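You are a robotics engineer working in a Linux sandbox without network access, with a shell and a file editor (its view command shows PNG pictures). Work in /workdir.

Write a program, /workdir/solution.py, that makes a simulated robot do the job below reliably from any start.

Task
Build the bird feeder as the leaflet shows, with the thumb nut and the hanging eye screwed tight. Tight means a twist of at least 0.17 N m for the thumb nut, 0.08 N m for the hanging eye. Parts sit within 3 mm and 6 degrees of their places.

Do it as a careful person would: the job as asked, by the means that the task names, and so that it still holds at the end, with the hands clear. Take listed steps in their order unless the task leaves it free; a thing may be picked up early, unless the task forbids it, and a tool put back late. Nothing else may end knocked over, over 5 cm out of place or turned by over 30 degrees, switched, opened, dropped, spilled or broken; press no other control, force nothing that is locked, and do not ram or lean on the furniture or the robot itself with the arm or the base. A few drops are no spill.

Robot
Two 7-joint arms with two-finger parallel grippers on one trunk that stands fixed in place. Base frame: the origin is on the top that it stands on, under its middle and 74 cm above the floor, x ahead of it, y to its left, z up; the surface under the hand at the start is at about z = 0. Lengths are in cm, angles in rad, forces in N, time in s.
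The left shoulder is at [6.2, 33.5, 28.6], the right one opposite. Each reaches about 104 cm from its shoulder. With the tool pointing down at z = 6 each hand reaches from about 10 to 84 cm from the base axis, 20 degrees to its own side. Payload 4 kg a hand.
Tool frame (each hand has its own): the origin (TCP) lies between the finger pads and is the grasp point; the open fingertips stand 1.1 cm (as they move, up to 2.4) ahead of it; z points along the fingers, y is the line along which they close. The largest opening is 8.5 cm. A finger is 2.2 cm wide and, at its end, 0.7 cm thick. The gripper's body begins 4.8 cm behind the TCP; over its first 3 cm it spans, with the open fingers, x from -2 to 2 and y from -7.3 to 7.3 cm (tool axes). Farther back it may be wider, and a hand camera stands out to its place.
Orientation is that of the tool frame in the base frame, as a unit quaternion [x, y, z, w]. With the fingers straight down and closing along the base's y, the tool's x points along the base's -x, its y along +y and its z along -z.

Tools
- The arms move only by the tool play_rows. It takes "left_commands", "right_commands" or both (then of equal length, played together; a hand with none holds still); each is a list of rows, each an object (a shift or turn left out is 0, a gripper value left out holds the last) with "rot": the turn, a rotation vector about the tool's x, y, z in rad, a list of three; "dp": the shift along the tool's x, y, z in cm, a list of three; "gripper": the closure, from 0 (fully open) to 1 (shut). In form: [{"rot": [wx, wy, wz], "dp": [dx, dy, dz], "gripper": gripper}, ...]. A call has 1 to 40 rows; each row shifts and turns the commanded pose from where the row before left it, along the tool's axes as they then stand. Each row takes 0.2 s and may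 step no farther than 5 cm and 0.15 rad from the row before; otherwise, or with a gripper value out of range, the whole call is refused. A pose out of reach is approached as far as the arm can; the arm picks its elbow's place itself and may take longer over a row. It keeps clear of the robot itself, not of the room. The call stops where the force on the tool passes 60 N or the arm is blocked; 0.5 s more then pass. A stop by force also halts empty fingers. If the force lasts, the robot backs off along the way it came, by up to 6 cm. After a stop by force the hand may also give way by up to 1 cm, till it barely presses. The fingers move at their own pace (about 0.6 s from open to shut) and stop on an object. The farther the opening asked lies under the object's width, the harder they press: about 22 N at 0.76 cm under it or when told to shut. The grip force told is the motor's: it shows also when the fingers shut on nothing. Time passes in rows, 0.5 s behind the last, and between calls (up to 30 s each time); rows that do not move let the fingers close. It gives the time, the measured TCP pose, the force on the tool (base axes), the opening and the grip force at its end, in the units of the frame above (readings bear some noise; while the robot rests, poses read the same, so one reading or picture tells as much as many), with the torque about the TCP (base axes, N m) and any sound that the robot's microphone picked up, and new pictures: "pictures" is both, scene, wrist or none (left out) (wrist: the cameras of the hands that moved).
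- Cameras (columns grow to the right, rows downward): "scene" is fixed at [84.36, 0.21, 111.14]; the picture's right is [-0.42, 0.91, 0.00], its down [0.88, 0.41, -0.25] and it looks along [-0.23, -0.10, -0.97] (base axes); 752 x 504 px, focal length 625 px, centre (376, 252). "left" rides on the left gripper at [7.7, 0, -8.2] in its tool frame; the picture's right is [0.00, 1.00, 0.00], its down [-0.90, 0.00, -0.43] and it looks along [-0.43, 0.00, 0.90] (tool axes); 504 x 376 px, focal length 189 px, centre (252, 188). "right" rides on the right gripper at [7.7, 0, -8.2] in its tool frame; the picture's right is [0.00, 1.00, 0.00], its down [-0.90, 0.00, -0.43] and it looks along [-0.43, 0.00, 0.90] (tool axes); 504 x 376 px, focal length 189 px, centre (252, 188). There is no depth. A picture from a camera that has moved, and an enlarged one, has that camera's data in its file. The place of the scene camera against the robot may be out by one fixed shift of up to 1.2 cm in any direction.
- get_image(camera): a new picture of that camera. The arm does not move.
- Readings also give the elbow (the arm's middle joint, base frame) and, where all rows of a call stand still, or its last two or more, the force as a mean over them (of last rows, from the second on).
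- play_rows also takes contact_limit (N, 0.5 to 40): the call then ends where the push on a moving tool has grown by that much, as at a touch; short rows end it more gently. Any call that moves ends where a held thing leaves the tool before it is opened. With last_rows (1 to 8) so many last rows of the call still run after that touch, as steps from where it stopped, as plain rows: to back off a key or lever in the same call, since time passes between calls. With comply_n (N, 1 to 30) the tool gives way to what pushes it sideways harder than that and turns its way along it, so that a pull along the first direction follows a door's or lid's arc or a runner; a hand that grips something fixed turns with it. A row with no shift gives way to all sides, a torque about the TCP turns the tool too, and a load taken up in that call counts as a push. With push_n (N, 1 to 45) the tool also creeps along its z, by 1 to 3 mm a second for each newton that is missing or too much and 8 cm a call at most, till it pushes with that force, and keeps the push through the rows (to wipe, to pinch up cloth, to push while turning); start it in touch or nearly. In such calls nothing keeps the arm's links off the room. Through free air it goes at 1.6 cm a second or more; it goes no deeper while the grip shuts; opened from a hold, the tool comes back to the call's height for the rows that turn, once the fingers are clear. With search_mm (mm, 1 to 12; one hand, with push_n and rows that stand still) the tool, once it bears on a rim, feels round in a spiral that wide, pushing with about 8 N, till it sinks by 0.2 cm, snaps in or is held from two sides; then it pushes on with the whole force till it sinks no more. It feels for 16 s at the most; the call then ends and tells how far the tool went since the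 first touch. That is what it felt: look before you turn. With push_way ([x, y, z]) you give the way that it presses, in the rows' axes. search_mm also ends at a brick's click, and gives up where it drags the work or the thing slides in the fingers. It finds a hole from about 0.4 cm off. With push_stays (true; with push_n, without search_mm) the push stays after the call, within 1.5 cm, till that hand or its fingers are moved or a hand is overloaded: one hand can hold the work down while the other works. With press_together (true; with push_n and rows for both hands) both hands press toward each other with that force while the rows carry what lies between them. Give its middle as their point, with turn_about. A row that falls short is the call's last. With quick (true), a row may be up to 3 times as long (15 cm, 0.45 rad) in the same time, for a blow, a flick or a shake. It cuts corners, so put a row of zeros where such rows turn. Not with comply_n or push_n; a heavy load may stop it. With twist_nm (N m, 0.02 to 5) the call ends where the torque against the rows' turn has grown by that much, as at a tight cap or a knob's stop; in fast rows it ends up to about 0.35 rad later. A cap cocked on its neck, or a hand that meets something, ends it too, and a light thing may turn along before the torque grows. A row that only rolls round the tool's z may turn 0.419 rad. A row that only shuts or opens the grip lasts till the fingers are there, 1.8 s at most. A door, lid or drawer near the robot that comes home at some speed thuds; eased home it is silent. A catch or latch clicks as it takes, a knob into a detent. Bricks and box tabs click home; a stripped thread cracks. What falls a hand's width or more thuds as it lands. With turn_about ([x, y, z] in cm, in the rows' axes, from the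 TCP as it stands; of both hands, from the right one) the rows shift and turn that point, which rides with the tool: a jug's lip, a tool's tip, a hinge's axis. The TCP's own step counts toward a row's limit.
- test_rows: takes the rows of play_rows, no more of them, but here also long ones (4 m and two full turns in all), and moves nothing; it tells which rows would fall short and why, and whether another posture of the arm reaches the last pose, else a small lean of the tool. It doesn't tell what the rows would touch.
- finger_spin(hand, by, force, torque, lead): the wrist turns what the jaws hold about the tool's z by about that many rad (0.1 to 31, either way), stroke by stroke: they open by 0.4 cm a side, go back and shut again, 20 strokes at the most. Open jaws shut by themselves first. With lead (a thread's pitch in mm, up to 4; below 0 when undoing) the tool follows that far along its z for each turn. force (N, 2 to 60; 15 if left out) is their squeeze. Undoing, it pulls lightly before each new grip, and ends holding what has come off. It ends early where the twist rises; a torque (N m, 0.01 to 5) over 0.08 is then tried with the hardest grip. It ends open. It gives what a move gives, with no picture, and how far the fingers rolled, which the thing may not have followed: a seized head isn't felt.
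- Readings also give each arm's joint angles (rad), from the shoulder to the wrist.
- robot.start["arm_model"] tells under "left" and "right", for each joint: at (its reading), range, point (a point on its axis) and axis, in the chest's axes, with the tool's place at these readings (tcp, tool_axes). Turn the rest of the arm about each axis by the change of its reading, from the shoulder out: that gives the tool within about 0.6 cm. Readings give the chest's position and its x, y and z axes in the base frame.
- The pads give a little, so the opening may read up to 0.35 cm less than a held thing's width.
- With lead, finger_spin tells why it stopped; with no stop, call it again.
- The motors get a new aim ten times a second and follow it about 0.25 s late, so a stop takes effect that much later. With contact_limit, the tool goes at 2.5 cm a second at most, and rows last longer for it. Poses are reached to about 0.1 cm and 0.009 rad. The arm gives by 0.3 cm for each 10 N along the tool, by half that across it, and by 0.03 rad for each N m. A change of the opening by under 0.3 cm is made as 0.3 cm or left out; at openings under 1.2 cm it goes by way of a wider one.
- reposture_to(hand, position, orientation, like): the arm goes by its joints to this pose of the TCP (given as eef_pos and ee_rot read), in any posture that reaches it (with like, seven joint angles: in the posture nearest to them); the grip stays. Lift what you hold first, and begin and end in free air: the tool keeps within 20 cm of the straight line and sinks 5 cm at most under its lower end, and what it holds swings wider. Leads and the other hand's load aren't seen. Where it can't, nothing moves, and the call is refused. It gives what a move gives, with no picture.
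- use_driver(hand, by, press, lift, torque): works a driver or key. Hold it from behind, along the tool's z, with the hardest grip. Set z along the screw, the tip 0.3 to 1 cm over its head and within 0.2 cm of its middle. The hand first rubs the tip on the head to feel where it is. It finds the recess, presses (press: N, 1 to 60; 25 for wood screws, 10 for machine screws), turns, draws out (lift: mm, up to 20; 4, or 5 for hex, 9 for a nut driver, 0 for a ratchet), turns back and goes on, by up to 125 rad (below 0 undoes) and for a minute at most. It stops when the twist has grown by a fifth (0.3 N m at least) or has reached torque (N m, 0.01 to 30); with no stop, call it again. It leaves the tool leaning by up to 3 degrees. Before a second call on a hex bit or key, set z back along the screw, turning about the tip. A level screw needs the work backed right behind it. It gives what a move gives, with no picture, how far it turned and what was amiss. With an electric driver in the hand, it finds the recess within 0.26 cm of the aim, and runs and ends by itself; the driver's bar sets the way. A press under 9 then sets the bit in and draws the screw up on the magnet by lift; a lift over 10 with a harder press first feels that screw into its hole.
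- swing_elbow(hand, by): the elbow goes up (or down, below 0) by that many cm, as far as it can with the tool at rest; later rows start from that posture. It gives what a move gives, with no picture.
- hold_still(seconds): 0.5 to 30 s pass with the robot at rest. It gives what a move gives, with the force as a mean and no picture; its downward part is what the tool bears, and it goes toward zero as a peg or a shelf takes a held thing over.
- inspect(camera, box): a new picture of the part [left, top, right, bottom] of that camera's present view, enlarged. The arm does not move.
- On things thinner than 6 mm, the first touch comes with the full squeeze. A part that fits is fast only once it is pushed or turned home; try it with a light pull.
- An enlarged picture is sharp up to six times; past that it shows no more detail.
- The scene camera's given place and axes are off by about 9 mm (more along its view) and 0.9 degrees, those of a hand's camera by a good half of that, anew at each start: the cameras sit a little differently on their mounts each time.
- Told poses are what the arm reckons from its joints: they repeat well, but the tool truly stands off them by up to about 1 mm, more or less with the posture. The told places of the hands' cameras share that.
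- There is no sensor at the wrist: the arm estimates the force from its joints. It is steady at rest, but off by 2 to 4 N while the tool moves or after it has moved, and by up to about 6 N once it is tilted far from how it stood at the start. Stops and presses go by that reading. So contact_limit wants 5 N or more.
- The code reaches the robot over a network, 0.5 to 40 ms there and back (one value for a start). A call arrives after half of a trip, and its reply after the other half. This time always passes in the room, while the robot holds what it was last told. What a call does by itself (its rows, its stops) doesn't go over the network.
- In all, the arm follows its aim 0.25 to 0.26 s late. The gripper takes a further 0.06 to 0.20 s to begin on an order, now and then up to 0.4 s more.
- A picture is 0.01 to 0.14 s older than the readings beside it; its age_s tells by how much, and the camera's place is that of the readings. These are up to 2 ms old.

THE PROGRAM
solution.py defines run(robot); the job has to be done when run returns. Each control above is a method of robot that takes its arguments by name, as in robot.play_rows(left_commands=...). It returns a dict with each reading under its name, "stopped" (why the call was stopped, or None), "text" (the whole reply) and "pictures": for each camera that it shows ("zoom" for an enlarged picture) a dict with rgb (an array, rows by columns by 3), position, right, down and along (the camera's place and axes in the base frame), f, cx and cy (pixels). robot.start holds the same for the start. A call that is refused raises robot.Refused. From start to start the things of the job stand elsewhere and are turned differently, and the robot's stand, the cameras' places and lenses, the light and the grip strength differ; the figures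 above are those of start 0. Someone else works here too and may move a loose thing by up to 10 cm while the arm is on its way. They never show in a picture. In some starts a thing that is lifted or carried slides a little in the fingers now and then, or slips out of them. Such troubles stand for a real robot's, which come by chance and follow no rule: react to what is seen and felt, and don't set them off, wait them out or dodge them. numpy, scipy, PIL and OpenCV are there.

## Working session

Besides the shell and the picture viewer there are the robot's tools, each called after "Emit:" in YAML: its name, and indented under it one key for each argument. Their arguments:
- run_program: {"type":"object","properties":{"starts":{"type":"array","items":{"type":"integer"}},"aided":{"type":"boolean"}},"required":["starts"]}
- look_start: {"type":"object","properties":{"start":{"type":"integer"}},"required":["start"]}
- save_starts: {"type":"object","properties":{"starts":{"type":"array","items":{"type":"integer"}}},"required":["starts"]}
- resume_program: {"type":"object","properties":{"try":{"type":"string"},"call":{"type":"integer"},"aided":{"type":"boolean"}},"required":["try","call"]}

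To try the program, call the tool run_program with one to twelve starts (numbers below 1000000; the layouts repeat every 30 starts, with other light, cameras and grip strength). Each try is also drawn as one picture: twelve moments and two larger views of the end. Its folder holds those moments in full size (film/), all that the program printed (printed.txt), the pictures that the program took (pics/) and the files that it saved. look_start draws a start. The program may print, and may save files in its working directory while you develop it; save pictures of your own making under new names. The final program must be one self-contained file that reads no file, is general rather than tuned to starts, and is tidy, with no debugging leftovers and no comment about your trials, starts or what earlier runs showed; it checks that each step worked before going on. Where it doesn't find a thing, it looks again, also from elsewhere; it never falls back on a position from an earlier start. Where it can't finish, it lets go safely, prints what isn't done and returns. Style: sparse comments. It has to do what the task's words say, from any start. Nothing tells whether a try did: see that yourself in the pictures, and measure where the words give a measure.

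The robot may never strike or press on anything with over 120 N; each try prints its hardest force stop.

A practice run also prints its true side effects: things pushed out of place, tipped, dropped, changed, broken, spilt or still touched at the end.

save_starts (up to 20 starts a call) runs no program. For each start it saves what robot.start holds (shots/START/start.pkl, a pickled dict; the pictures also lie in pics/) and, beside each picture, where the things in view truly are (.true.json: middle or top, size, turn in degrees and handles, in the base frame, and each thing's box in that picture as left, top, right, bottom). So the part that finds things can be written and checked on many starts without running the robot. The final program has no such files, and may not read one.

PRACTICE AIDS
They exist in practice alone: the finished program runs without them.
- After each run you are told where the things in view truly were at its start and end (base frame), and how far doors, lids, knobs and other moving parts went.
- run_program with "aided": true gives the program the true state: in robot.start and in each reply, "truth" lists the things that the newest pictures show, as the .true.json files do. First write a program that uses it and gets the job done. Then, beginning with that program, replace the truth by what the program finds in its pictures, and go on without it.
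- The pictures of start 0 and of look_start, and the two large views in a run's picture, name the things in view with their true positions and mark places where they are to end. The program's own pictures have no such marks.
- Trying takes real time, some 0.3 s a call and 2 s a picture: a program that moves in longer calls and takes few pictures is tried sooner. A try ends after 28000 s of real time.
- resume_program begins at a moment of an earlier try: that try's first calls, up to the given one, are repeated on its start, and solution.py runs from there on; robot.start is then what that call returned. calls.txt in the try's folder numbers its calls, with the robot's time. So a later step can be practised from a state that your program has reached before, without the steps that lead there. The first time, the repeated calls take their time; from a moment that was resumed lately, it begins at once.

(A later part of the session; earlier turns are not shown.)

View /workdir/tmp/a.jpg

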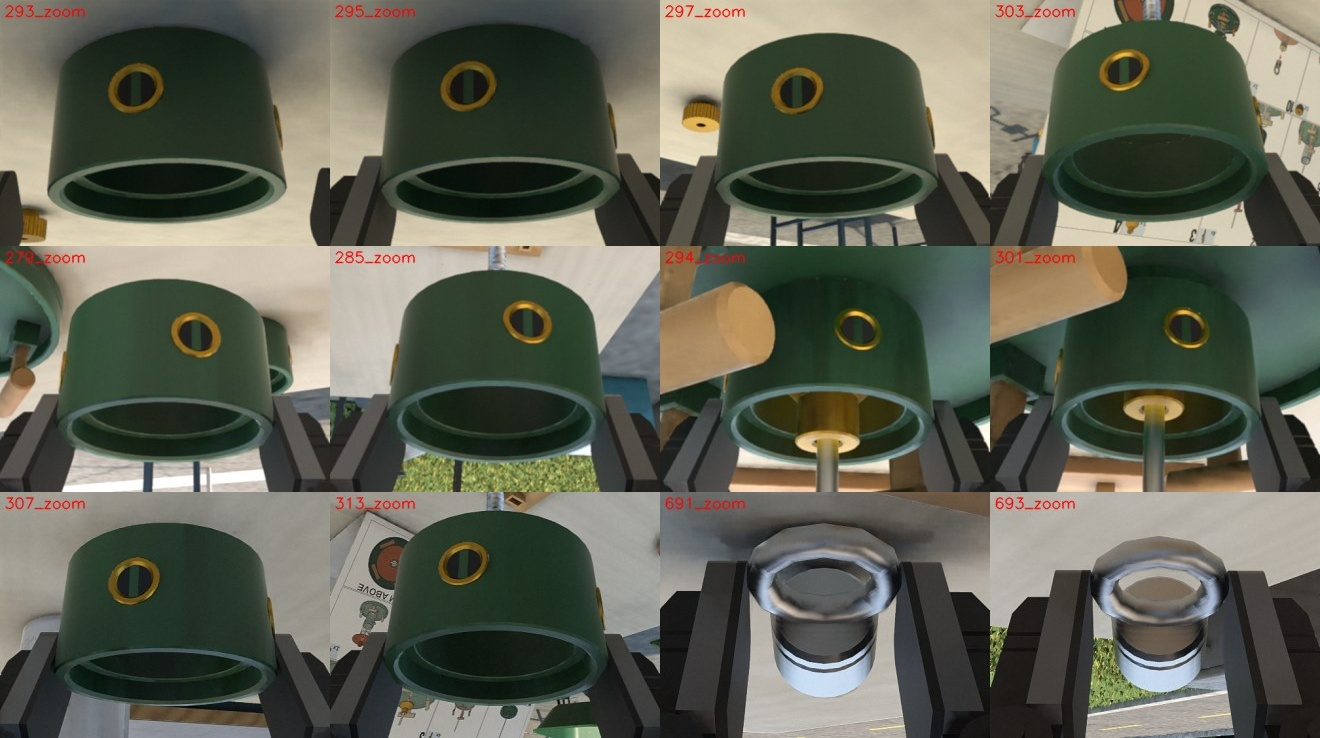

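Emit:
run_program:
  starts: [560,561,562,563,564,565,566,567,568,569]

```text
start 560: the program ran to its end; ended at 1227 s after 881 calls; force stops 0; side effects: none; picture: runs/058_start560/film.png
truly, at the start (base frame, cm): feeder base middle [42.6, 7.8, 11.3], turned 44.0 degrees; perch middle [51.1, -32.2, 2.3], turned -69.0 degrees; perch middle [73.0, -17.3, 2.3], turned -30.0 degrees; perch middle [71.3, -25.3, 2.3], turned 16.0 degrees; perch middle [28.6, -15.3, 2.3], turned 94.0 degrees; seed cone middle [37.2, 23.7, 1.4], turned 4.0 degrees; port ring middle [18.8, -12.1, 1.6], turned 39.0 degrees; seed tube middle [38.9, -13.6, 2.8], turned -138.0 degrees; port ring middle [48.8, -6.7, 1.6], turned 40.0 degrees; seed tube middle [13.0, 6.4, 2.8], turned -72.0 degrees; feeder roof middle [59.9, -28.8, 2.3], turned 134.0 degrees; thumb nut middle [25.7, 25.6, 0.8], turned 70.0 degrees; hanging eye middle [63.3, -5.9, 0.8], turned 131.0 degrees; perch holder middle [53.7, -17.0, 1.1], turned 135.0 degrees; leaflet middle [39.1, -43.3, 13.3], turned 126.0 degrees
truly, at the end (base frame, cm): feeder base middle [42.6, 7.8, 11.3], turned 44.0 degrees; perch middle [48.7, 7.6, 3.1], turned -91.0 degrees; perch middle [42.5, 1.6, 3.1], turned -1.0 degrees; perch middle [42.7, 13.9, 3.1], turned -1.0 degrees; seed cone middle [42.6, 7.7, 2.9], turned 47.0 degrees; port ring middle [42.7, 7.9, 9.7], turned 135.0 degrees; seed tube middle [42.7, 7.8, 13.3], turned -139.0 degrees; port ring middle [42.6, 7.8, 2.4], turned -135.0 degrees; seed tube middle [42.6, 7.9, 6.0], turned -149.0 degrees; feeder roof middle [42.7, 7.8, 17.7], turned 134.0 degrees; thumb nut middle [42.6, 7.8, 20.7], turned 46.0 degrees; hanging eye middle [42.6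, 7.8, 23.8], turned 164.0 degrees; leaflet middle [39.1, -43.3, 13.3], turned 126.0 degrees
Setback: the ring catches on the way down.
Setback: the eye does not go in.
Setback: the eye does not go in.
The feeder is built.

start 561: the program ran to its end; ended at 905 s after 663 calls; force stops 0; side effects: none; picture: runs/058_start561/film.png
truly, at the start (base frame, cm): feeder base middle [38.7, -10.6, 11.3], turned -82.0 degrees; perch middle [17.9, -30.3, 2.3], turned -6.0 degrees; perch middle [37.3, -26.2, 2.3], turned 113.0 degrees; perch middle [30.8, -34.6, 2.3], turned -85.0 degrees; perch middle [22.8, -36.3, 2.3], turned -121.0 degrees; seed cone middle [83.2, -5.8, 1.4], turned 51.0 degrees; port ring middle [56.9, -29.6, 1.6], turned -68.0 degrees; seed tube middle [62.6, -3.9, 2.8], turned 16.0 degrees; port ring middle [62.0, -19.7, 1.6], turned -88.0 degrees; seed tube middle [72.7, -30.4, 2.8], turned -78.0 degrees; feeder roof middle [9.6, -12.4, 2.3], turned -18.0 degrees; thumb nut middle [68.4, -21.8, 0.8], turned -17.0 degrees; hanging eye middle [39.2, -34.9, 0.8], turned -57.0 degrees; leaflet middle [20.2, 17.2, 13.3], turned 1.0 degrees; perch holder middle [25.0, -16.0, 1.1], turned 0.0 degrees
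truly, at the end (base frame, cm): feeder base middle [38.7, -10.6, 11.3], turned -83.0 degrees; perch middle [42.5, -5.7, 3.1], turned -38.0 degrees; perch middle [34.9, -15.5, 3.1], turned -38.0 degrees; perch middle [33.8, -6.8, 3.1], turned 52.0 degrees; perch middle [43.6, -14.4, 3.1], turned -128.0 degrees; seed cone middle [38.8, -10.6, 2.9], turned 118.0 degrees; port ring middle [38.7, -10.6, 9.7], turned 7.0 degrees; port ring middle [38.7, -10.6, 2.4], turned -82.0 degrees; seed tube middle [38.8, -10.6, 6.0], turned -11.0 degrees; feeder roof middle [38.6, -10.5, 17.7], turned -26.0 degrees; thumb nut middle [38.7, -10.6, 20.7], turned -65.0 degrees; hanging eye middle [38.7, -10.6, 23.8], turned 7.0 degrees
The feeder is built.

start 562: the program ran to its end; ended at 969 s after 714 calls; force stops 0; side effects: none; picture: runs/058_start562/film.png
truly, at the start (base frame, cm): feeder base middle [55.1, -8.7, 11.3], turned -83.0 degrees; perch middle [66.9, -34.4, 2.3], turned -92.0 degrees; perch middle [38.2, -1.1, 3.5], turned 21.0 degrees; perch middle [41.4, -28.1, 2.3], turned 32.0 degrees; perch middle [20.7, -32.2, 2.3], turned -41.0 degrees; seed cone middle [64.7, -26.3, 1.4], turned 159.0 degrees; port ring middle [54.2, -29.4, 1.6], turned -143.0 degrees; seed tube middle [75.2, -34.5, 2.8], turned 95.0 degrees; port ring middle [73.6, -18.5, 1.6], turned 35.0 degrees; seed tube middle [73.8, -8.4, 2.8], turned -132.0 degrees; feeder roof middle [20.1, -8.5, 2.3], turned -83.0 degrees; thumb nut middle [64.8, 7.2, 0.8], turned -79.0 degrees; hanging eye middle [55.5, -21.7, 0.8], turned -77.0 degrees; perch holder middle [39.1, -8.3, 1.1], turned -8.0 degrees; leaflet middle [24.0, 16.7, 13.3], turned -1.0 degrees
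truly, at the end (base frame, cm): feeder base middle [55.1, -8.7, 11.3], turned -84.0 degrees; perch middle [60.0, -12.6, 3.1], turned 51.0 degrees; perch middle [51.3, -13.6, 3.1], turned 141.0 degrees; perch middle [50.3, -4.8, 3.1], turned 50.0 degrees; perch middle [59.1, -3.9, 3.1], turned -39.0 degrees; port ring middle [55.2, -8.7, 9.7], turned 97.0 degrees; seed tube middle [55.2, -8.7, 6.0], turned 117.0 degrees; port ring middle [55.1, -8.6, 2.4], turned -83.0 degrees; seed tube middle [55.1, -8.7, 13.3], turned -30.0 degrees; feeder roof middle [55.1, -8.7, 17.7], turned 13.0 degrees; thumb nut middle [55.1, -8.7, 20.7], turned -98.0 degrees; hanging eye middle [55.1, -8.7, 23.8], turned 157.0 degrees
Setback: the tube slipped out of the fingers.
The feeder is built.

start 563: the program ran to its end; ended at 1124 s after 838 calls; force stops 0; side effects: none; picture: runs/058_start563/film.png
truly, at the start (base frame, cm): feeder base middle [44.7, -9.7, 11.3], turned -5.0 degrees; perch middle [62.5, -4.9, 2.3], turned 6.0 degrees; perch middle [52.3, -33.2, 2.3], turned -145.0 degrees; perch middle [67.5, -17.0, 1.2], turned 50.0 degrees; perch middle [24.4, -13.1, 2.3], turned -160.0 degrees; seed cone middle [59.5, 1.6, 1.4], turned 108.0 degrees; port ring middle [26.4, 11.8, 1.6], turned -53.0 degrees; seed tube middle [30.8, 3.4, 2.8], turned -162.0 degrees; port ring middle [7.6, 11.3, 1.6], turned -125.0 degrees; seed tube middle [50.2, 11.6, 2.8], turned -113.0 degrees; feeder roof middle [76.6, -22.7, 2.3], turned 75.0 degrees; thumb nut middle [37.6, 25.3, 0.8], turned -89.0 degrees; hanging eye middle [70.4, -6.7, 0.8], turned 172.0 degrees; leaflet middle [39.2, -43.6, 13.3], turned 128.0 degrees; perch holder middle [59.5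, -20.9, 1.1], turned 142.0 degrees
truly, at the end (base frame, cm): feeder base middle [44.7, -9.5, 11.3], turned -8.0 degrees; perch middle [48.4, -14.4, 3.1], turned -143.0 degrees; perch middle [41.0, -4.5, 3.1], turned 37.0 degrees; perch middle [49.6, -5.8, 3.1], turned 127.0 degrees; seed cone middle [44.6, -9.4, 2.9], turned 102.0 degrees; port ring middle [44.8, -9.5, 2.4], turned 173.0 degrees; seed tube middle [44.8, -9.5, 13.3], turned 145.0 degrees; port ring middle [44.8, -9.6, 9.7], turned 171.0 degrees; seed tube middle [44.8, -9.5, 6.0], turned -151.0 degrees; feeder roof middle [44.7, -9.4, 17.7], turned 57.0 degrees; thumb nut middle [44.7, -9.5, 20.7], turned -139.0 degrees; hanging eye middle [44.7, -9.5, 23.8], turned -22.0 degrees; leaflet middle [39.2, -43.6, 13.3], turned 128.0 degrees
Setback: the eye does not go in.
Setback: the eye does not go in.
The feeder is built.

start 564: the program ran to its end; ended at 917 s after 659 calls; force stops 0; side effects: none; picture: runs/058_start564/film.png
truly, at the start (base frame, cm): feeder base middle [48.7, -21.8, 11.3], turned 7.0 degrees; perch middle [40.8, -45.2, 2.3], turned -11.0 degrees; perch middle [66.2, -44.6, 2.3], turned -131.0 degrees; perch middle [36.5, -33.6, 2.3], turned -1.0 degrees; perch middle [59.2, -42.1, 2.3], turned 163.0 degrees; seed cone middle [65.5, -36.3, 1.4], turned -146.0 degrees; port ring middle [63.1, -1.0, 1.6], turned -166.0 degrees; seed tube middle [25.1, -6.0, 2.8], turned 48.0 degrees; port ring middle [67.9, -22.7, 1.6], turned -147.0 degrees; seed tube middle [29.1, -17.7, 2.8], turned -88.0 degrees; feeder roof middle [61.9, -62.4, 2.3], turned 122.0 degrees; thumb nut middle [62.3, -15.4, 0.8], turned -167.0 degrees; hanging eye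 middle [53.3, -36.3, 0.8], turned 123.0 degrees; leaflet middle [24.5, -61.7, 13.3], turned 97.0 degrees; perch holder middle [51.0, -50.0, 1.1], turned 90.0 degrees
truly, at the end (base frame, cm): feeder base middle [48.7, -21.9, 11.3], turned 6.0 degrees; perch middle [53.5, -25.8, 3.1], turned 52.0 degrees; perch middle [52.6, -17.0, 3.1], turned 141.0 degrees; perch middle [43.8, -18.0, 3.1], turned 51.0 degrees; perch middle [44.8, -26.7, 3.1], turned -39.0 degrees; seed cone middle [48.7, -21.9, 2.9], turned -108.0 degrees; port ring middle [48.6, -21.9, 2.4], turned -173.0 degrees; seed tube middle [48.7, -21.9, 13.3], turned 54.0 degrees; port ring middle [48.7, -21.8, 9.7], turned -174.0 degrees; seed tube middle [48.7, -21.8, 6.0], turned 7.0 degrees; feeder roof middle [48.6, -21.9, 17.7], turned 135.0 degrees; thumb nut middle [48.7, -21.9, 20.7], turned 171.0 degrees; hanging eye middle [48.7, -21.9, 23.8], turned 52.0 degrees; leaflet middle [24.5, -61.7, 13.3], turned 97.0 degrees
The feeder is built.

start 565: the program ran to its end; ended at 1042 s after 744 calls; force stops 0; side effects: none; picture: runs/058_start565/film.png
truly, at the start (base frame, cm): feeder base middle [38.9, 28.4, 11.3], turned -72.0 degrees; perch middle [35.7, -1.4, 2.3], turned 162.0 degrees; perch middle [59.2, 32.9, 2.3], turned 83.0 degrees; perch middle [48.7, 12.9, 2.3], turned 97.0 degrees; perch middle [54.5, 23.5, 3.5], turned 49.0 degrees; seed cone middle [16.0, 30.4, 1.4], turned -176.0 degrees; port ring middle [34.7, 11.5, 1.6], turned 47.0 degrees; seed tube middle [24.8, -0.9, 2.8], turned -69.0 degrees; port ring middle [15.2, 12.5, 1.6], turned -99.0 degrees; seed tube middle [11.8, 22.5, 2.8], turned 12.0 degrees; feeder roof middle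 [80.7, 19.9, 2.3], turned 153.0 degrees; thumb nut middle [1.8, 19.1, 0.8], turned 17.0 degrees; hanging eye middle [66.3, 6.1, 0.8], turned 124.0 degrees; leaflet middle [49.8, -22.8, 13.3], turned 165.0 degrees; perch holder middle [55.6, 18.9, 1.1], turned 180.0 degrees
truly, at the end (base frame, cm): feeder base middle [39.0, 28.6, 11.3], turned -80.0 degrees; perch middle [44.1, 25.0, 3.1], turned 55.0 degrees; perch middle [42.6, 33.7, 3.1], turned 145.0 degrees; port ring middle [39.0, 28.5, 2.4], turned 11.0 degrees; port ring middle [39.1, 28.6, 9.7], turned -170.0 degrees; seed tube middle [39.0, 28.6, 6.0], turned -23.0 degrees; feeder roof middle [39.1, 28.5, 17.7], turned 43.0 degrees; thumb nut middle [39.0, 28.6, 20.7], turned -141.0 degrees; hanging eye middle [39.0, 28.6, 23.8], turned 131.0 degrees
Setback: the ring is not where it was.
The feeder is built.

start 566: the program ran to its end; ended at 901 s after 582 calls; force stops 0; side effects: none; picture: runs/058_start566/film.png
truly, at the start (base frame, cm): feeder base middle [63.9, 32.7, 11.3], turned -161.0 degrees; perch middle [59.5, 1.7, 2.3], turned 111.0 degrees; perch middle [68.0, 7.3, 2.3], turned 107.0 degrees; perch middle [37.4, 12.2, 2.3], turned 2.0 degrees; perch middle [69.9, -2.2, 2.3], turned 45.0 degrees; seed cone middle [41.2, 17.7, 1.4], turned -20.0 degrees; port ring middle [40.2, 26.1, 1.6], turned -114.0 degrees; seed tube middle [67.3, 59.0, 2.8], turned 45.0 degrees; port ring middle [35.0, 52.3, 1.6], turned -116.0 degrees; seed tube middle [42.0, 35.9, 2.8], turned 49.0 degrees; feeder roof middle [41.8, -4.4, 2.3], turned 97.0 degrees; thumb nut middle [49.1, 31.4, 0.8], turned 18.0 degrees; hanging eye middle [52.5, -6.8, 0.8], turned -66.0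 degrees; leaflet middle [18.8, 3.7, 13.3], turned 88.0 degrees; perch holder middle [51.0, 10.0, 1.1], turned 90.0 degrees
truly, at the end (base frame, cm): feeder base middle [63.9, 32.7, 11.3], turned -162.0 degrees; perch middle [69.4, 29.9, 3.1], turned -117.0 degrees; perch middle [66.7, 38.3, 3.1], turned -27.0 degrees; perch middle [61.0, 27.2, 3.1], turned -27.0 degrees; perch middle [58.3, 35.5, 3.1], turned 63.0 degrees; seed cone middle [64.0, 32.7, 2.9], turned -119.0 degrees; port ring middle [63.9, 32.8, 2.4], turned -72.0 degrees; seed tube middle [63.9, 32.7, 6.0], turned 18.0 degrees; port ring middle [63.8, 32.8, 9.7], turned -72.0 degrees; seed tube middle [63.9, 32.7, 13.3], turned 112.0 degrees; feeder roof middle [63.9, 32.7, 17.7], turned 70.0 degrees; thumb nut middle [63.9, 32.7, 20.7], turned -1.0 degrees; hanging eye middle [63.9, 32.7, 23.8], turned 35.0 degrees
The feeder is built.

start 567: the program ran to its end; ended at 934 s after 596 calls; force stops 0; side effects: none; picture: runs/058_start567/film.png
truly, at the start (base frame, cm): feeder base middle [45.1, -11.6, 11.3], turned -141.0 degrees; perch middle [71.2, -23.8, 2.3], turned 177.0 degrees; perch middle [74.7, -29.6, 2.3], turned 79.0 degrees; perch middle [57.3, 7.4, 2.3], turned -6.0 degrees; perch middle [75.2, -16.7, 2.3], turned -115.0 degrees; seed cone middle [30.9, -21.2, 1.4], turned -142.0 degrees; port ring middle [43.2, 7.7, 1.6], turned 141.0 degrees; seed tube middle [47.0, 22.5, 2.8], turned 166.0 degrees; port ring middle [51.4, 13.4, 1.6], turned -131.0 degrees; seed tube middle [22.5, -1.4, 2.8], turned -82.0 degrees; feeder roof middle [68.8, -41.1, 2.3], turned 157.0 degrees; thumb nut middle [64.4, -6.5, 0.8], turned 13.0 degrees; hanging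 eye middle [52.8, -23.3, 0.8], turned 64.0 degrees; leaflet middle [46.4, -51.3, 13.3], turned 147.0 degrees; perch holder middle [64.3, -20.5, 1.1], turned 135.0 degrees
truly, at the end (base frame, cm): feeder base middle [44.9, -12.1, 11.3], turned -156.0 degrees; perch middle [42.7, -17.9, 3.1], turned 159.0 degrees; perch middle [50.8, -14.3, 3.1], turned -111.0 degrees; perch middle [47.2, -6.3, 3.1], turned -21.0 degrees; perch middle [39.2, -9.8, 3.1], turned -111.0 degrees; seed cone middle [45.0, -12.1, 2.9], turned -107.0 degrees; port ring middle [45.0, -12.1, 9.7], turned 113.0 degrees; seed tube middle [45.0, -12.1, 6.0], turned 160.0 degrees; port ring middle [45.0, -12.1, 2.4], turned -156.0 degrees; seed tube middle [45.0, -12.1, 13.3], turned -88.0 degrees; feeder roof middle [45.0, -12.1, 17.7], turned 136.0 degrees; thumb nut middle [44.9, -12.1, 20.7], turned -34.0 degrees; hanging eye middle [44.9, -12.1, 23.8], turned -111.0 degrees; leaflet middle [46.4, -51.3, 13.3], turned 147.0 degrees
The feeder is built.

start 568: the program ran to its end; ended at 925 s after 667 calls; force stops 0; side effects: none; picture: runs/058_start568/film.png
truly, at the start (base frame, cm): feeder base middle [46.4, -8.1, 11.3], turned -120.0 degrees; perch middle [60.0, -2.2, 2.3], turned 73.0 degrees; perch middle [33.2, -14.6, 2.3], turned 151.0 degrees; perch middle [58.0, 5.7, 2.3], turned 82.0 degrees; perch middle [73.3, -10.7, 2.3], turned 142.0 degrees; seed cone middle [21.2, -9.5, 1.4], turned -105.0 degrees; port ring middle [15.0, 8.6, 1.6], turned -57.0 degrees; seed tube middle [36.0, 24.7, 2.8], turned -153.0 degrees; port ring middle [18.3, 20.6, 1.6], turned -143.0 degrees; seed tube middle [41.0, 9.4, 2.8], turned -127.0 degrees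; feeder roof middle [80.4, -27.8, 2.3], turned -176.0 degrees; thumb nut middle [43.6, 16.6, 0.8], turned 71.0 degrees; hanging eye middle [68.1, -21.2, 0.8], turned 121.0 degrees; perch holder middle [57.3, -20.5, 1.1], turned 135.0 degrees; leaflet middle [33.3, -50.5, 13.3], turned 155.0 degrees
truly, at the end (base frame, cm): feeder base middle [46.3, -8.1, 11.3], turned -121.0 degrees; perch middle [52.4, -6.6, 3.1], turned -76.0 degrees; perch middle [44.8, -2.1, 3.1], turned -166.0 degrees; perch middle [40.3, -9.6, 3.1], turned 104.0 degrees; perch middle [47.8, -14.2, 3.1], turned -166.0 degrees; seed cone middle [46.3, -8.1, 2.9], turned -23.0 degrees; seed tube middle [46.3, -8.1, 6.0], turned -168.0 degrees; port ring middle [46.2, -8.1, 2.4], turned 150.0 degrees; feeder roof middle [46.3, -8.1, 17.7], turned 170.0 degrees; thumb nut middle [46.3, -8.1, 20.7], turned 45.0 degrees; hanging eye middle [46.3, -8.1, 23.8], turned 74.0 degrees; leaflet middle [33.3, -50.5, 13.3], turned 155.0 degrees
The feeder is built.

start 569: the program ran to its end; ended at 1034 s after 755 calls; force stops 0; side effects: none; picture: runs/058_start569/film.png
truly, at the start (base frame, cm): feeder base middle [23.1, 24.3, 11.3], turned -162.0 degrees; perch middle [47.9, 39.1, 2.3], turned -11.0 degrees; perch middle [27.7, 59.3, 2.3], turned 100.0 degrees; perch middle [19.6, 46.5, 2.3], turned -24.0 degrees; perch middle [22.8, 57.8, 2.3], turned -44.0 degrees; seed cone middle [16.4, 39.1, 1.4], turned -102.0 degrees; port ring middle [6.4, 17.3, 1.6], turned 23.0 degrees; seed tube middle [-2.5, 24.0, 2.8], turned -177.0 degrees; port ring middle [-11.4, 13.0, 1.6], turned -121.0 degrees; seed tube middle [10.9, 6.6, 2.8], turned -66.0 degrees;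 feeder roof middle [58.9, 50.7, 2.3], turned 165.0 degrees; thumb nut middle [10.5, 46.1, 0.8], turned 177.0 degrees; hanging eye middle [38.6, 66.1, 0.8], turned -91.0 degrees; perch holder middle [34.6, 43.1, 1.1], turned -135.0 degrees; leaflet middle [58.5, 17.0, 13.3], turned -132.0 degrees
truly, at the end (base frame, cm): feeder base middle [22.6, 24.3, 11.3], turned -179.0 degrees; perch middle [18.1, 28.6, 3.1], turned -134.0 degrees; perch middle [18.2, 19.8, 3.1], turned -44.0 degrees; perch middle [27.0, 19.9, 3.1], turned -134.0 degrees; perch middle [26.9, 28.7, 3.1], turned -45.0 degrees; seed cone middle [22.5, 24.3, 2.9], turned -130.0 degrees; port ring middle [22.6, 24.3, 2.4], turned 0.0 degrees; seed tube middle [22.7, 24.3, 6.0], turned 170.0 degrees; port ring middle [22.7, 24.3, 9.7], turned -179.0 degrees; seed tube middle [22.6, 24.3, 13.3], turned -151.0 degrees; feeder roof middle [22.7, 24.3, 17.7], turned -172.0 degrees; thumb nut middle [22.6, 24.3, 20.7], turned -177.0 degrees; hanging eye middle [22.6, 24.3, 23.8], turned 13.0 degrees
Setback: the tube is not where it was.
The feeder is built.
```

```bash
cd /workdir && cmp solution.py tmp/final_057.py && echo same; wc -l solution.py
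```

```text
same
2692 solution.py
```

Emit:
run_program:
  starts: [570,571,572,573,574,575,576,577,578,579]

```text
start 570: the program ran to its end; ended at 1035 s after 686 calls; force stops 0; side effects: none; picture: runs/059_start570/film.png
truly, at the start (base frame, cm): feeder base middle [47.5, -17.2, 11.3], turned -43.0 degrees; perch middle [85.2, -30.1, 2.3], turned -78.0 degrees; perch middle [68.1, 5.2, 2.3], turned -7.0 degrees; perch middle [67.9, -30.4, 2.3], turned 50.0 degrees; perch middle [73.5, -0.9, 2.3], turned 155.0 degrees; seed cone middle [35.8, 0.7, 1.4], turned 155.0 degrees; port ring middle [66.7, -5.0, 1.6], turned -46.0 degrees; seed tube middle [33.3, 25.3, 2.8], turned 78.0 degrees; port ring middle [14.7, 11.9, 1.6], turned -95.0 degrees; seed tube middle [54.8, 14.9, 2.8], turned 122.0 degrees; feeder roof middle [80.5, -39.8, 2.3], turned -142.0 degrees; thumb nut middle [47.5, 9.7, 0.8], turned -28.0 degrees; hanging eye middle [57.3, -36.9, 0.8], turned -123.0 degrees; leaflet middle [38.5, -49.9, 13.3], turned 129.0 degrees; perch holder middle [64.3, -20.5, 1.1], turned 135.0 degrees
truly, at the end (base frame, cm): feeder base middle [47.5, -17.3, 11.3], turned -50.0 degrees; perch middle [47.0, -23.5, 3.1], turned -4.0 degrees; perch middle [48.0, -11.1, 3.1], turned -5.0 degrees; perch middle [41.3, -16.8, 3.1], turned 85.0 degrees; perch middle [53.6, -17.8, 3.1], turned -94.0 degrees; seed cone middle [47.5, -17.3, 2.9], turned 121.0 degrees; port ring middle [47.5, -17.4, 9.7], turned -49.0 degrees; port ring middle [47.5, -17.4, 2.4], turned -140.0 degrees; seed tube middle [47.5, -17.4, 6.0], turned 117.0 degrees; feeder roof middle [47.5, -17.3, 17.7], turned -164.0 degrees; thumb nut middle [47.5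, -17.3, 20.7], turned -52.0 degrees; hanging eye middle [47.5, -17.3, 23.8], turned 71.0 degrees; leaflet middle [38.5, -49.9, 13.3], turned 129.0 degrees
Setback: the roof slipped out of the fingers.
Setback: the roof slipped out of the fingers.
Setback: no way to take the roof is free.
The feeder is built.

start 571: the program ran to its end; ended at 1030 s after 709 calls; force stops 0; side effects: none; picture: runs/059_start571/film.png
truly, at the start (base frame, cm): feeder base middle [49.7, -10.1, 11.3], turned 140.0 degrees; perch middle [63.1, 0.8, 2.3], turned -61.0 degrees; perch middle [82.4, -33.8, 2.3], turned -155.0 degrees; perch middle [65.8, -20.3, 3.5], turned -144.0 degrees; perch middle [78.4, -12.9, 2.3], turned 132.0 degrees; seed cone middle [21.1, 0.9, 1.4], turned 28.0 degrees; port ring middle [33.1, 12.1, 1.6], turned -143.0 degrees; seed tube middle [43.7, -28.3, 2.8], turned 136.0 degrees; port ring middle [29.9, 23.3, 1.6], turned -75.0 degrees; seed tube middle [41.6, 6.1, 2.8], turned 128.0 degrees; feeder roof middle [64.9, -42.6, 2.3], turned -79.0 degrees; thumb nut middle [40.0, -2.0, 0.8], turned 122.0 degrees; hanging eye middle [73.9, -5.5, 0.8], turned 173.0 degrees; leaflet middle [37.8, -47.8, 13.3], turned 126.0 degrees; perch holder middle [62.1, -20.8, 1.1], turned 119.0 degrees
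truly, at the end (base frame, cm): feeder base middle [49.7, -10.1, 11.3], turned 139.0 degrees; perch middle [49.2, -4.0, 3.1], turned -176.0 degrees; perch middle [50.1, -16.3, 3.1], turned 5.0 degrees; perch middle [43.5, -10.6, 3.1], turned -86.0 degrees; perch middle [55.9, -9.7, 3.1], turned -84.0 degrees; port ring middle [49.7, -10.2, 2.4], turned -130.0 degrees; seed tube middle [49.7, -10.3, 6.0], turned 88.0 degrees; feeder roof middle [49.6, -10.2, 17.7], turned -74.0 degrees; thumb nut middle [49.7, -10.1, 20.7], turned 97.0 degrees; hanging eye middle [49.7, -10.1, 23.8], turned 154.0 degrees; leaflet middle [37.8, -47.8, 13.3], turned 126.0 degrees
The feeder is built.

start 572: the program ran to its end; ended at 934 s after 702 calls; force stops 0; side effects: none; picture: runs/059_start572/film.png
truly, at the start (base frame, cm): feeder base middle [52.8, 0.0, 11.3], turned -67.0 degrees; perch middle [41.6, -16.1, 2.3], turned 158.0 degrees; perch middle [52.5, -23.4, 2.3], turned 119.0 degrees; perch middle [45.5, -22.7, 2.3], turned -43.0 degrees; perch middle [80.4, -31.7, 2.3], turned 26.0 degrees; seed cone middle [27.1, -1.0, 1.4], turned 58.0 degrees; port ring middle [45.3, 13.9, 1.6], turned -49.0 degrees; seed tube middle [37.7, 21.0, 2.8], turned -168.0 degrees; port ring middle [23.2, 20.2, 1.6], turned 113.0 degrees; seed tube middle [28.3, 8.3, 2.8], turned 144.0 degrees; feeder roof middle [90.0, -24.9, 2.3], turned -143.0 degrees; thumb nut middle [48.0, 20.3, 0.8], turned 46.0 degrees; hanging eye middle [71.2, -4.2, 0.8], turned 45.0 degrees; leaflet middle [39.4, -47.3, 13.3], turned 116.0 degrees; perch holder middle [64.3, -20.5, 1.1], turned 135.0 degrees
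truly, at the end (base frame, cm): feeder base middle [52.8, -0.1, 11.3], turned -68.0 degrees; perch middle [58.6, -2.5, 3.1], turned 67.0 degrees; perch middle [50.4, -5.8, 3.1], turned -23.0 degrees; perch middle [55.2, 5.7, 3.1], turned -22.0 degrees; seed cone middle [52.8, -0.2, 2.9], turned 109.0 degrees; port ring middle [52.8, -0.1, 9.7], turned -68.0 degrees; seed tube middle [52.7, 0.0, 6.0], turned 147.0 degrees; port ring middle [52.8, 0.0, 2.4], turned -71.0 degrees; seed tube middle [52.8, -0.1, 13.3], turned 152.0 degrees; feeder roof middle [52.8, -0.1, 17.7], turned -166.0 degrees; thumb nut middle [52.8, -0.1, 20.7], turned 37.0 degrees; hanging eye middle [52.8, -0.1, 23.8], turned 82.0 degrees; leaflet middle [39.4, -47.3, 13.3], turned 116.0 degrees
The feeder is built.

start 573: the program ran to its end; ended at 1075 s after 648 calls; force stops 0; side effects: none; picture: runs/059_start573/film.png
truly, at the start (base frame, cm): feeder base middle [47.3, -4.4, 11.3], turned -56.0 degrees; perch middle [67.9, -10.3, 2.3], turned -130.0 degrees; perch middle [73.2, -40.8, 2.3], turned -137.0 degrees; perch middle [66.6, -29.7, 2.3], turned 136.0 degrees; perch middle [56.3, -25.9, 2.3], turned -73.0 degrees; seed cone middle [59.3, 8.1, 1.4], turned 108.0 degrees; port ring middle [44.9, 22.6, 1.6], turned 94.0 degrees; seed tube middle [22.1, -11.4, 2.8], turned -65.0 degrees; port ring middle [41.3, -23.6, 1.6], turned 92.0 degrees; seed tube middle [23.2, -0.3, 2.8], turned -78.0 degrees; feeder roof middle [84.4, -28.3, 2.3], turned 34.0 degrees; thumb nut middle [44.4, 11.1, 0.8], turned -175.0 degrees; hanging eye middle [57.4, -13.6, 0.8], turned 165.0 degrees; leaflet middle [57.2, -50.0, 13.3], turned 134.0 degrees; perch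 holder middle [65.2, -20.2, 1.1], turned 136.0 degrees
truly, at the end (base frame, cm): feeder base middle [47.3, -4.4, 11.3], turned -56.0 degrees; perch middle [48.5, 1.7, 3.1], turned 169.0 degrees; perch middle [41.2, -3.2, 3.1], turned -101.0 degrees; perch middle [46.0, -10.4, 3.1], turned 169.0 degrees; perch middle [53.4, -5.5, 3.1], turned -101.0 degrees; seed cone middle [47.3, -4.4, 2.9], turned 129.0 degrees; port ring middle [47.3, -4.4, 9.7], turned 32.0 degrees; seed tube middle [47.2, -4.3, 6.0], turned 30.0 degrees; port ring middle [47.2, -4.4, 2.4], turned -146.0 degrees; feeder roof middle [47.2, -4.3, 17.7], turned 39.0 degrees; thumb nut middle [47.3, -4.4, 20.7], turned 167.0 degrees; hanging eye middle [47.3, -4.4, 23.8], turned -86.0 degrees
Setback: the eye slipped out of the fingers.
The feeder is built.

start 574: the program ran to its end; ended at 970 s after 627 calls; force stops 0; side effects: none; picture: runs/059_start574/film.png
truly, at the start (base frame, cm): feeder base middle [47.0, 20.5, 11.3], turned 0.0 degrees; perch middle [60.5, 8.8, 2.3], turned 15.0 degrees; perch middle [70.8, -5.2, 2.3], turned -151.0 degrees; perch middle [69.2, 0.4, 2.3], turned -132.0 degrees; perch middle [69.9, 10.9, 2.3], turned -33.0 degrees; seed cone middle [49.5, 33.9, 1.4], turned 41.0 degrees; port ring middle [64.3, 30.3, 1.6], turned 156.0 degrees; seed tube middle [25.8, 46.0, 2.8], turned 110.0 degrees; port ring middle [64.9, 43.8, 1.6], turned -40.0 degrees; seed tube middle [26.3, 32.6, 2.8], turned 143.0 degrees; feeder roof middle [55.1, -17.9, 2.3], turned 13.0 degrees; thumb nut middle [65.0, 21.7, 0.8], turned 154.0 degrees; hanging eye middle [69.5, -13.5, 0.8], turned 90.0 degrees; perch holder middle [51.0, 0.0,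 1.1], turned 90.0 degrees; leaflet middle [21.6, -0.2, 13.3], turned 97.0 degrees
truly, at the end (base frame, cm): feeder base middle [46.9, 20.4, 11.3], turned -2.0 degrees; perch middle [42.6, 24.9, 3.1], turned 44.0 degrees; perch middle [51.4, 24.7, 3.1], turned 134.0 degrees; perch middle [51.1, 15.9, 3.1], turned 43.0 degrees; perch middle [42.3, 16.1, 3.1], turned -47.0 degrees; seed cone middle [46.9, 20.4, 2.9], turned 43.0 degrees; port ring middle [46.9, 20.3, 2.4], turned 178.0 degrees; seed tube middle [46.9, 20.4, 13.3], turned 138.0 degrees; port ring middle [46.8, 20.5, 9.7], turned -92.0 degrees; seed tube middle [46.8, 20.4, 6.0], turned -145.0 degrees; feeder roof middle [46.8, 20.4, 17.7], turned 11.0 degrees; thumb nut middle [46.9, 20.4, 20.7], turned 131.0 degrees; hanging eye middle [46.9, 20.4, 23.8], turned 13.0 degrees
The feeder is built.

start 575: the program ran to its end; ended at 1100 s after 778 calls; force stops 0; side effects: none; picture: runs/059_start575/film.png
truly, at the start (base frame, cm): feeder base middle [47.1, -8.9, 11.3], turned -162.0 degrees; perch middle [63.6, -2.6, 2.3], turned -101.0 degrees; perch middle [75.7, -13.3, 2.3], turned 130.0 degrees; perch middle [59.2, 9.4, 2.3], turned 160.0 degrees; perch middle [86.8, -15.8, 2.3], turned -162.0 degrees; seed cone middle [18.7, -11.3, 1.4], turned 142.0 degrees; port ring middle [36.4, 5.0, 1.6], turned 70.0 degrees; seed tube middle [52.7, 17.1, 2.8], turned 117.0 degrees; port ring middle [35.7, 21.4, 1.6], turned -146.0 degrees; seed tube middle [19.1, 11.1, 2.8], turned 99.0 degrees; feeder roof middle [66.0, -39.3, 2.3], turned 158.0 degrees; thumb nut middle [28.3, -12.8, 0.8], turned -165.0 degrees; hanging eye middle [81.5, -36.0, 0.8], turned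 130.0 degrees; perch holder middle [64.3, -20.5, 1.1], turned 135.0 degrees; leaflet middle [42.6, -50.1, 13.3], turned 137.0 degrees
truly, at the end (base frame, cm): feeder base middle [47.1, -8.9, 11.3], turned -170.0 degrees; perch middle [42.0, -5.4, 3.1], turned -125.0 degrees; perch middle [52.2, -12.4, 3.1], turned -125.0 degrees; perch middle [43.5, -14.0, 3.1], turned 145.0 degrees; perch middle [50.6, -3.8, 3.1], turned 145.0 degrees; seed cone middle [47.0, -9.0, 2.9], turned -147.0 degrees; port ring middle [47.1, -9.0, 9.7], turned 10.0 degrees; seed tube middle [47.1, -9.0, 6.0], turned 115.0 degrees; port ring middle [47.1, -9.0, 2.4], turned -79.0 degrees; seed tube middle [47.1, -8.9, 13.3], turned 34.0 degrees; feeder roof middle [47.1, -8.9, 17.7], turned 154.0 degrees; thumb nut middle [47.1, -8.9, 20.7], turned 169.0 degrees; hanging eye middle [47.1, -8.9, 23.8], turned 86.0 degrees; leaflet middle [42.6, -50.1, 13.3], turned 137.0 degrees
Setback: the fingers did not shut on the eye as planned.
Setback: the eye has shifted.
The feeder is built.

start 576: the program ran to its end; ended at 980 s after 624 calls; force stops 0; side effects: none; picture: runs/059_start576/film.png
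truly, at the start (base frame, cm): feeder base middle [50.9, -9.8, 11.3], turned -118.0 degrees; perch middle [62.6, -2.3, 2.3], turned -74.0 degrees; perch middle [77.1, -21.4, 2.3], turned 108.0 degrees; perch middle [66.4, -15.3, 2.3], turned -76.0 degrees; perch middle [61.0, -24.4, 3.5], turned -147.0 degrees; seed cone middle [71.4, -5.5, 1.4], turned -115.0 degrees; port ring middle [56.8, 7.6, 1.6], turned 78.0 degrees; seed tube middle [30.1, 22.3, 2.8], turned -86.0 degrees; port ring middle [38.8, 10.8, 1.6], turned 99.0 degrees; seed tube middle [20.0, 3.2, 2.8], turned 168.0 degrees; feeder roof middle [72.5, -32.6, 2.3], turned -3.0 degrees; thumb nut middle [46.0, 19.3, 0.8], turned -20.0 degrees; hanging eye middle [84.6, -18.7, 0.8], turned -97.0 degrees; perch holder middle [60.6, -24.5, 1.1], turned 142.0 degrees; leaflet middle [37.6, -49.8, 13.3], turned 150.0 degrees
truly, at the end (base frame, cm): feeder base middle [50.9, -9.8, 11.3], turned -119.0 degrees; perch middle [56.9, -8.0, 3.1], turned -74.0 degrees; perch middle [52.7, -15.7, 3.1], turned -164.0 degrees; perch middle [45.0, -11.5, 3.1], turned -74.0 degrees; perch middle [49.2, -3.8, 3.1], turned 16.0 degrees; seed cone middle [50.9, -9.7, 2.9], turned -143.0 degrees; port ring middle [50.9, -9.7, 2.4], turned 61.0 degrees; seed tube middle [50.9, -9.8, 6.0], turned -127.0 degrees; port ring middle [50.9, -9.8, 9.7], turned 61.0 degrees; seed tube middle [50.9, -9.8, 13.3], turned 80.0 degrees; feeder roof middle [51.0, -9.8, 17.7], turned -6.0 degrees; thumb nut middle [50.9, -9.8, 20.7], turned -34.0 degrees; hanging eye middle [50.9, -9.8, 23.8], turned 77.0 degrees; leaflet middle [37.6, -49.8, 13.3], turned 150.0 degrees
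The feeder is built.

start 577: the program ran to its end; ended at 1036 s after 696 calls; force stops 0; side effects: none; picture: runs/059_start577/film.png
truly, at the start (base frame, cm): feeder base middle [45.0, -9.9, 11.3], turned 59.0 degrees; perch middle [70.4, -29.6, 2.3], turned 70.0 degrees; perch middle [63.6, -0.2, 2.3], turned -57.0 degrees; perch middle [62.9, -28.6, 0.5], turned 18.0 degrees; perch middle [79.7, -25.0, 2.3], turned 148.0 degrees; seed cone middle [62.1, -6.5, 1.4], turned 165.0 degrees; port ring middle [55.7, 5.7, 1.6], turned 127.0 degrees; seed tube middle [23.0, 3.4, 2.8], turned 166.0 degrees; port ring middle [42.1, 16.5, 1.6], turned 41.0 degrees; seed tube middle [33.5, 25.4, 2.8], turned 10.0 degrees; feeder roof middle [62.8, -37.9, 2.3], turned -26.0 degrees; thumb nut middle [28.0, -4.8, 0.8], turned -105.0 degrees; hanging eye middle [75.6, -12.3, 0.8], turned -163.0 degrees; perch holder middle [54.6, -25.5, 1.1], turned 118.0 degrees; leaflet middle [43.8, -50.3, 13.3], turned 145.0 degrees
truly, at the end (base frame, cm): feeder base middle [44.9, -9.8, 11.3], turned 55.0 degrees; perch middle [43.8, -3.6, 3.1], turned 10.0 degrees; perch middle [38.8, -10.9, 3.1], turned -79.0 degrees; perch middle [51.0, -8.7, 3.1], turned 100.0 degrees; perch middle [45.9, -15.9, 3.1], turned -170.0 degrees; seed cone middle [44.9, -9.7, 2.9], turned 174.0 degrees; port ring middle [44.8, -9.8, 2.4], turned -125.0 degrees; port ring middle [44.9, -9.9, 9.7], turned 145.0 degrees; seed tube middle [44.9, -9.8, 6.0], turned -9.0 degrees; feeder roof middle [44.9, -9.8, 17.7], turned -36.0 degrees; thumb nut middle [44.9, -9.8, 20.7], turned -121.0 degrees; hanging eye middle [44.9, -9.8, 23.8], turned 146.0 degrees; leaflet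 middle [43.8, -50.3, 13.3], turned 145.0 degrees
Setback: the perch slipped out of the fingers.
Setback: the ring is not where it was.
The feeder is built.

start 578: the program ran to its end; ended at 1227 s after 907 calls; force stops 0; side effects: none; picture: runs/059_start578/film.png
truly, at the start (base frame, cm): feeder base middle [56.0, -9.4, 11.3], turned 172.0 degrees; perch middle [41.2, -1.4, 2.3], turned 94.0 degrees; perch middle [67.4, -9.1, 2.3], turned -95.0 degrees; perch middle [37.1, -2.7, 2.3], turned -108.0 degrees; perch middle [42.2, -25.2, 2.3], turned 157.0 degrees; seed cone middle [58.8, -23.5, 1.4], turned -11.0 degrees; port ring middle [50.0, -23.9, 1.6], turned -19.0 degrees; seed tube middle [72.9, -0.2, 2.8], turned 139.0 degrees; port ring middle [92.8, -22.1, 1.6], turned 162.0 degrees; seed tube middle [69.9, -30.5, 2.8], turned 164.0 degrees; feeder roof middle [23.3, -9.9, 2.3], turned -112.0 degrees; thumb nut middle [66.6, -22.8, 0.8], turned 114.0 degrees; hanging eye middle [35.2, -31.4, 0.8], turned -47.0 degrees; leaflet middle [40.6, 15.7, 13.3], turned -8.0 degrees; perch holder middle [35.0, -16.0, 1.1], turned 0.0 degrees
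truly, at the end (base frame, cm): feeder base middle [56.0, -9.4, 11.3], turned 172.0 degrees; perch middle [60.9, -5.6, 3.1], turned 127.0 degrees; perch middle [51.0, -13.2, 3.1], turned -53.0 degrees; perch middle [59.8, -14.4, 3.1], turned -143.0 degrees; perch middle [52.2, -4.5, 3.1], turned -143.0 degrees; seed cone middle [55.9, -9.5, 2.9], turned -20.0 degrees; port ring middle [56.0, -9.5, 9.7], turned -8.0 degrees; seed tube middle [56.0, -9.5, 6.0], turned 146.0 degrees; port ring middle [56.0, -9.4, 2.4], turned 83.0 degrees; seed tube middle [56.0, -9.5, 13.3], turned -173.0 degrees; feeder roof middle [56.0, -9.5, 17.7], turned 15.0 degrees; thumb nut middle [56.0, -9.4, 20.7], turned -51.0 degrees; hanging eye middle [56.0, -9.4, 23.8], turned 158.0 degrees
Setback: the nut slipped out of the fingers.
Setback: the nut slipped out of the fingers.
Setback: something has been moved.
The feeder is built.

start 579: the program ran to its end; ended at 969 s after 691 calls; force stops 0; side effects: none; picture: runs/059_start579/film.png
truly, at the start (base frame, cm): feeder base middle [32.1, 7.2, 11.3], turned 137.0 degrees; perch middle [50.0, -17.6, 2.3], turned 21.0 degrees; perch middle [62.4, 8.5, 2.3], turned -50.0 degrees; perch middle [45.8, 11.7, 2.3], turned -57.0 degrees; perch middle [41.8, -6.2, 2.3], turned -84.0 degrees; seed cone middle [16.5, 32.7, 1.4], turned 65.0 degrees; port ring middle [34.3, 28.3, 1.6], turned -101.0 degrees; seed tube middle [26.7, 39.5, 2.8], turned -38.0 degrees; port ring middle [26.0, 23.8, 1.6], turned -137.0 degrees; seed tube middle [16.7, 13.0, 2.8], turned -151.0 degrees; feeder roof middle [62.2, -26.0, 2.3], turned 28.0 degrees; thumb nut middle [8.5, 23.7, 0.8], turned -94.0 degrees; hanging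 eye middle [61.7, -7.1, 0.8], turned -46.0 degrees; perch holder middle [50.2, -6.4, 1.1], turned 135.0 degrees; leaflet middle [26.8, -26.3, 13.3], turned 133.0 degrees
truly, at the end (base frame, cm): feeder base middle [32.0, 7.2, 11.3], turned 137.0 degrees; perch middle [38.3, 7.4, 3.1], turned -89.0 degrees; perch middle [32.3, 0.9, 3.1], turned 2.0 degrees; perch middle [31.8, 13.4, 3.1], turned 2.0 degrees; port ring middle [32.1, 7.2, 2.4], turned -43.0 degrees; seed tube middle [32.0, 7.2, 6.0], turned -5.0 degrees; port ring middle [32.0, 7.2, 9.7], turned -133.0 degrees; seed tube middle [32.0, 7.2, 13.3], turned 151.0 degrees; feeder roof middle [32.0, 7.1, 17.7], turned 26.0 degrees; thumb nut middle [32.0, 7.2, 20.7], turned -58.0 degrees; hanging eye middle [32.0, 7.2, 23.8], turned -178.0 degrees
The feeder is built.
```

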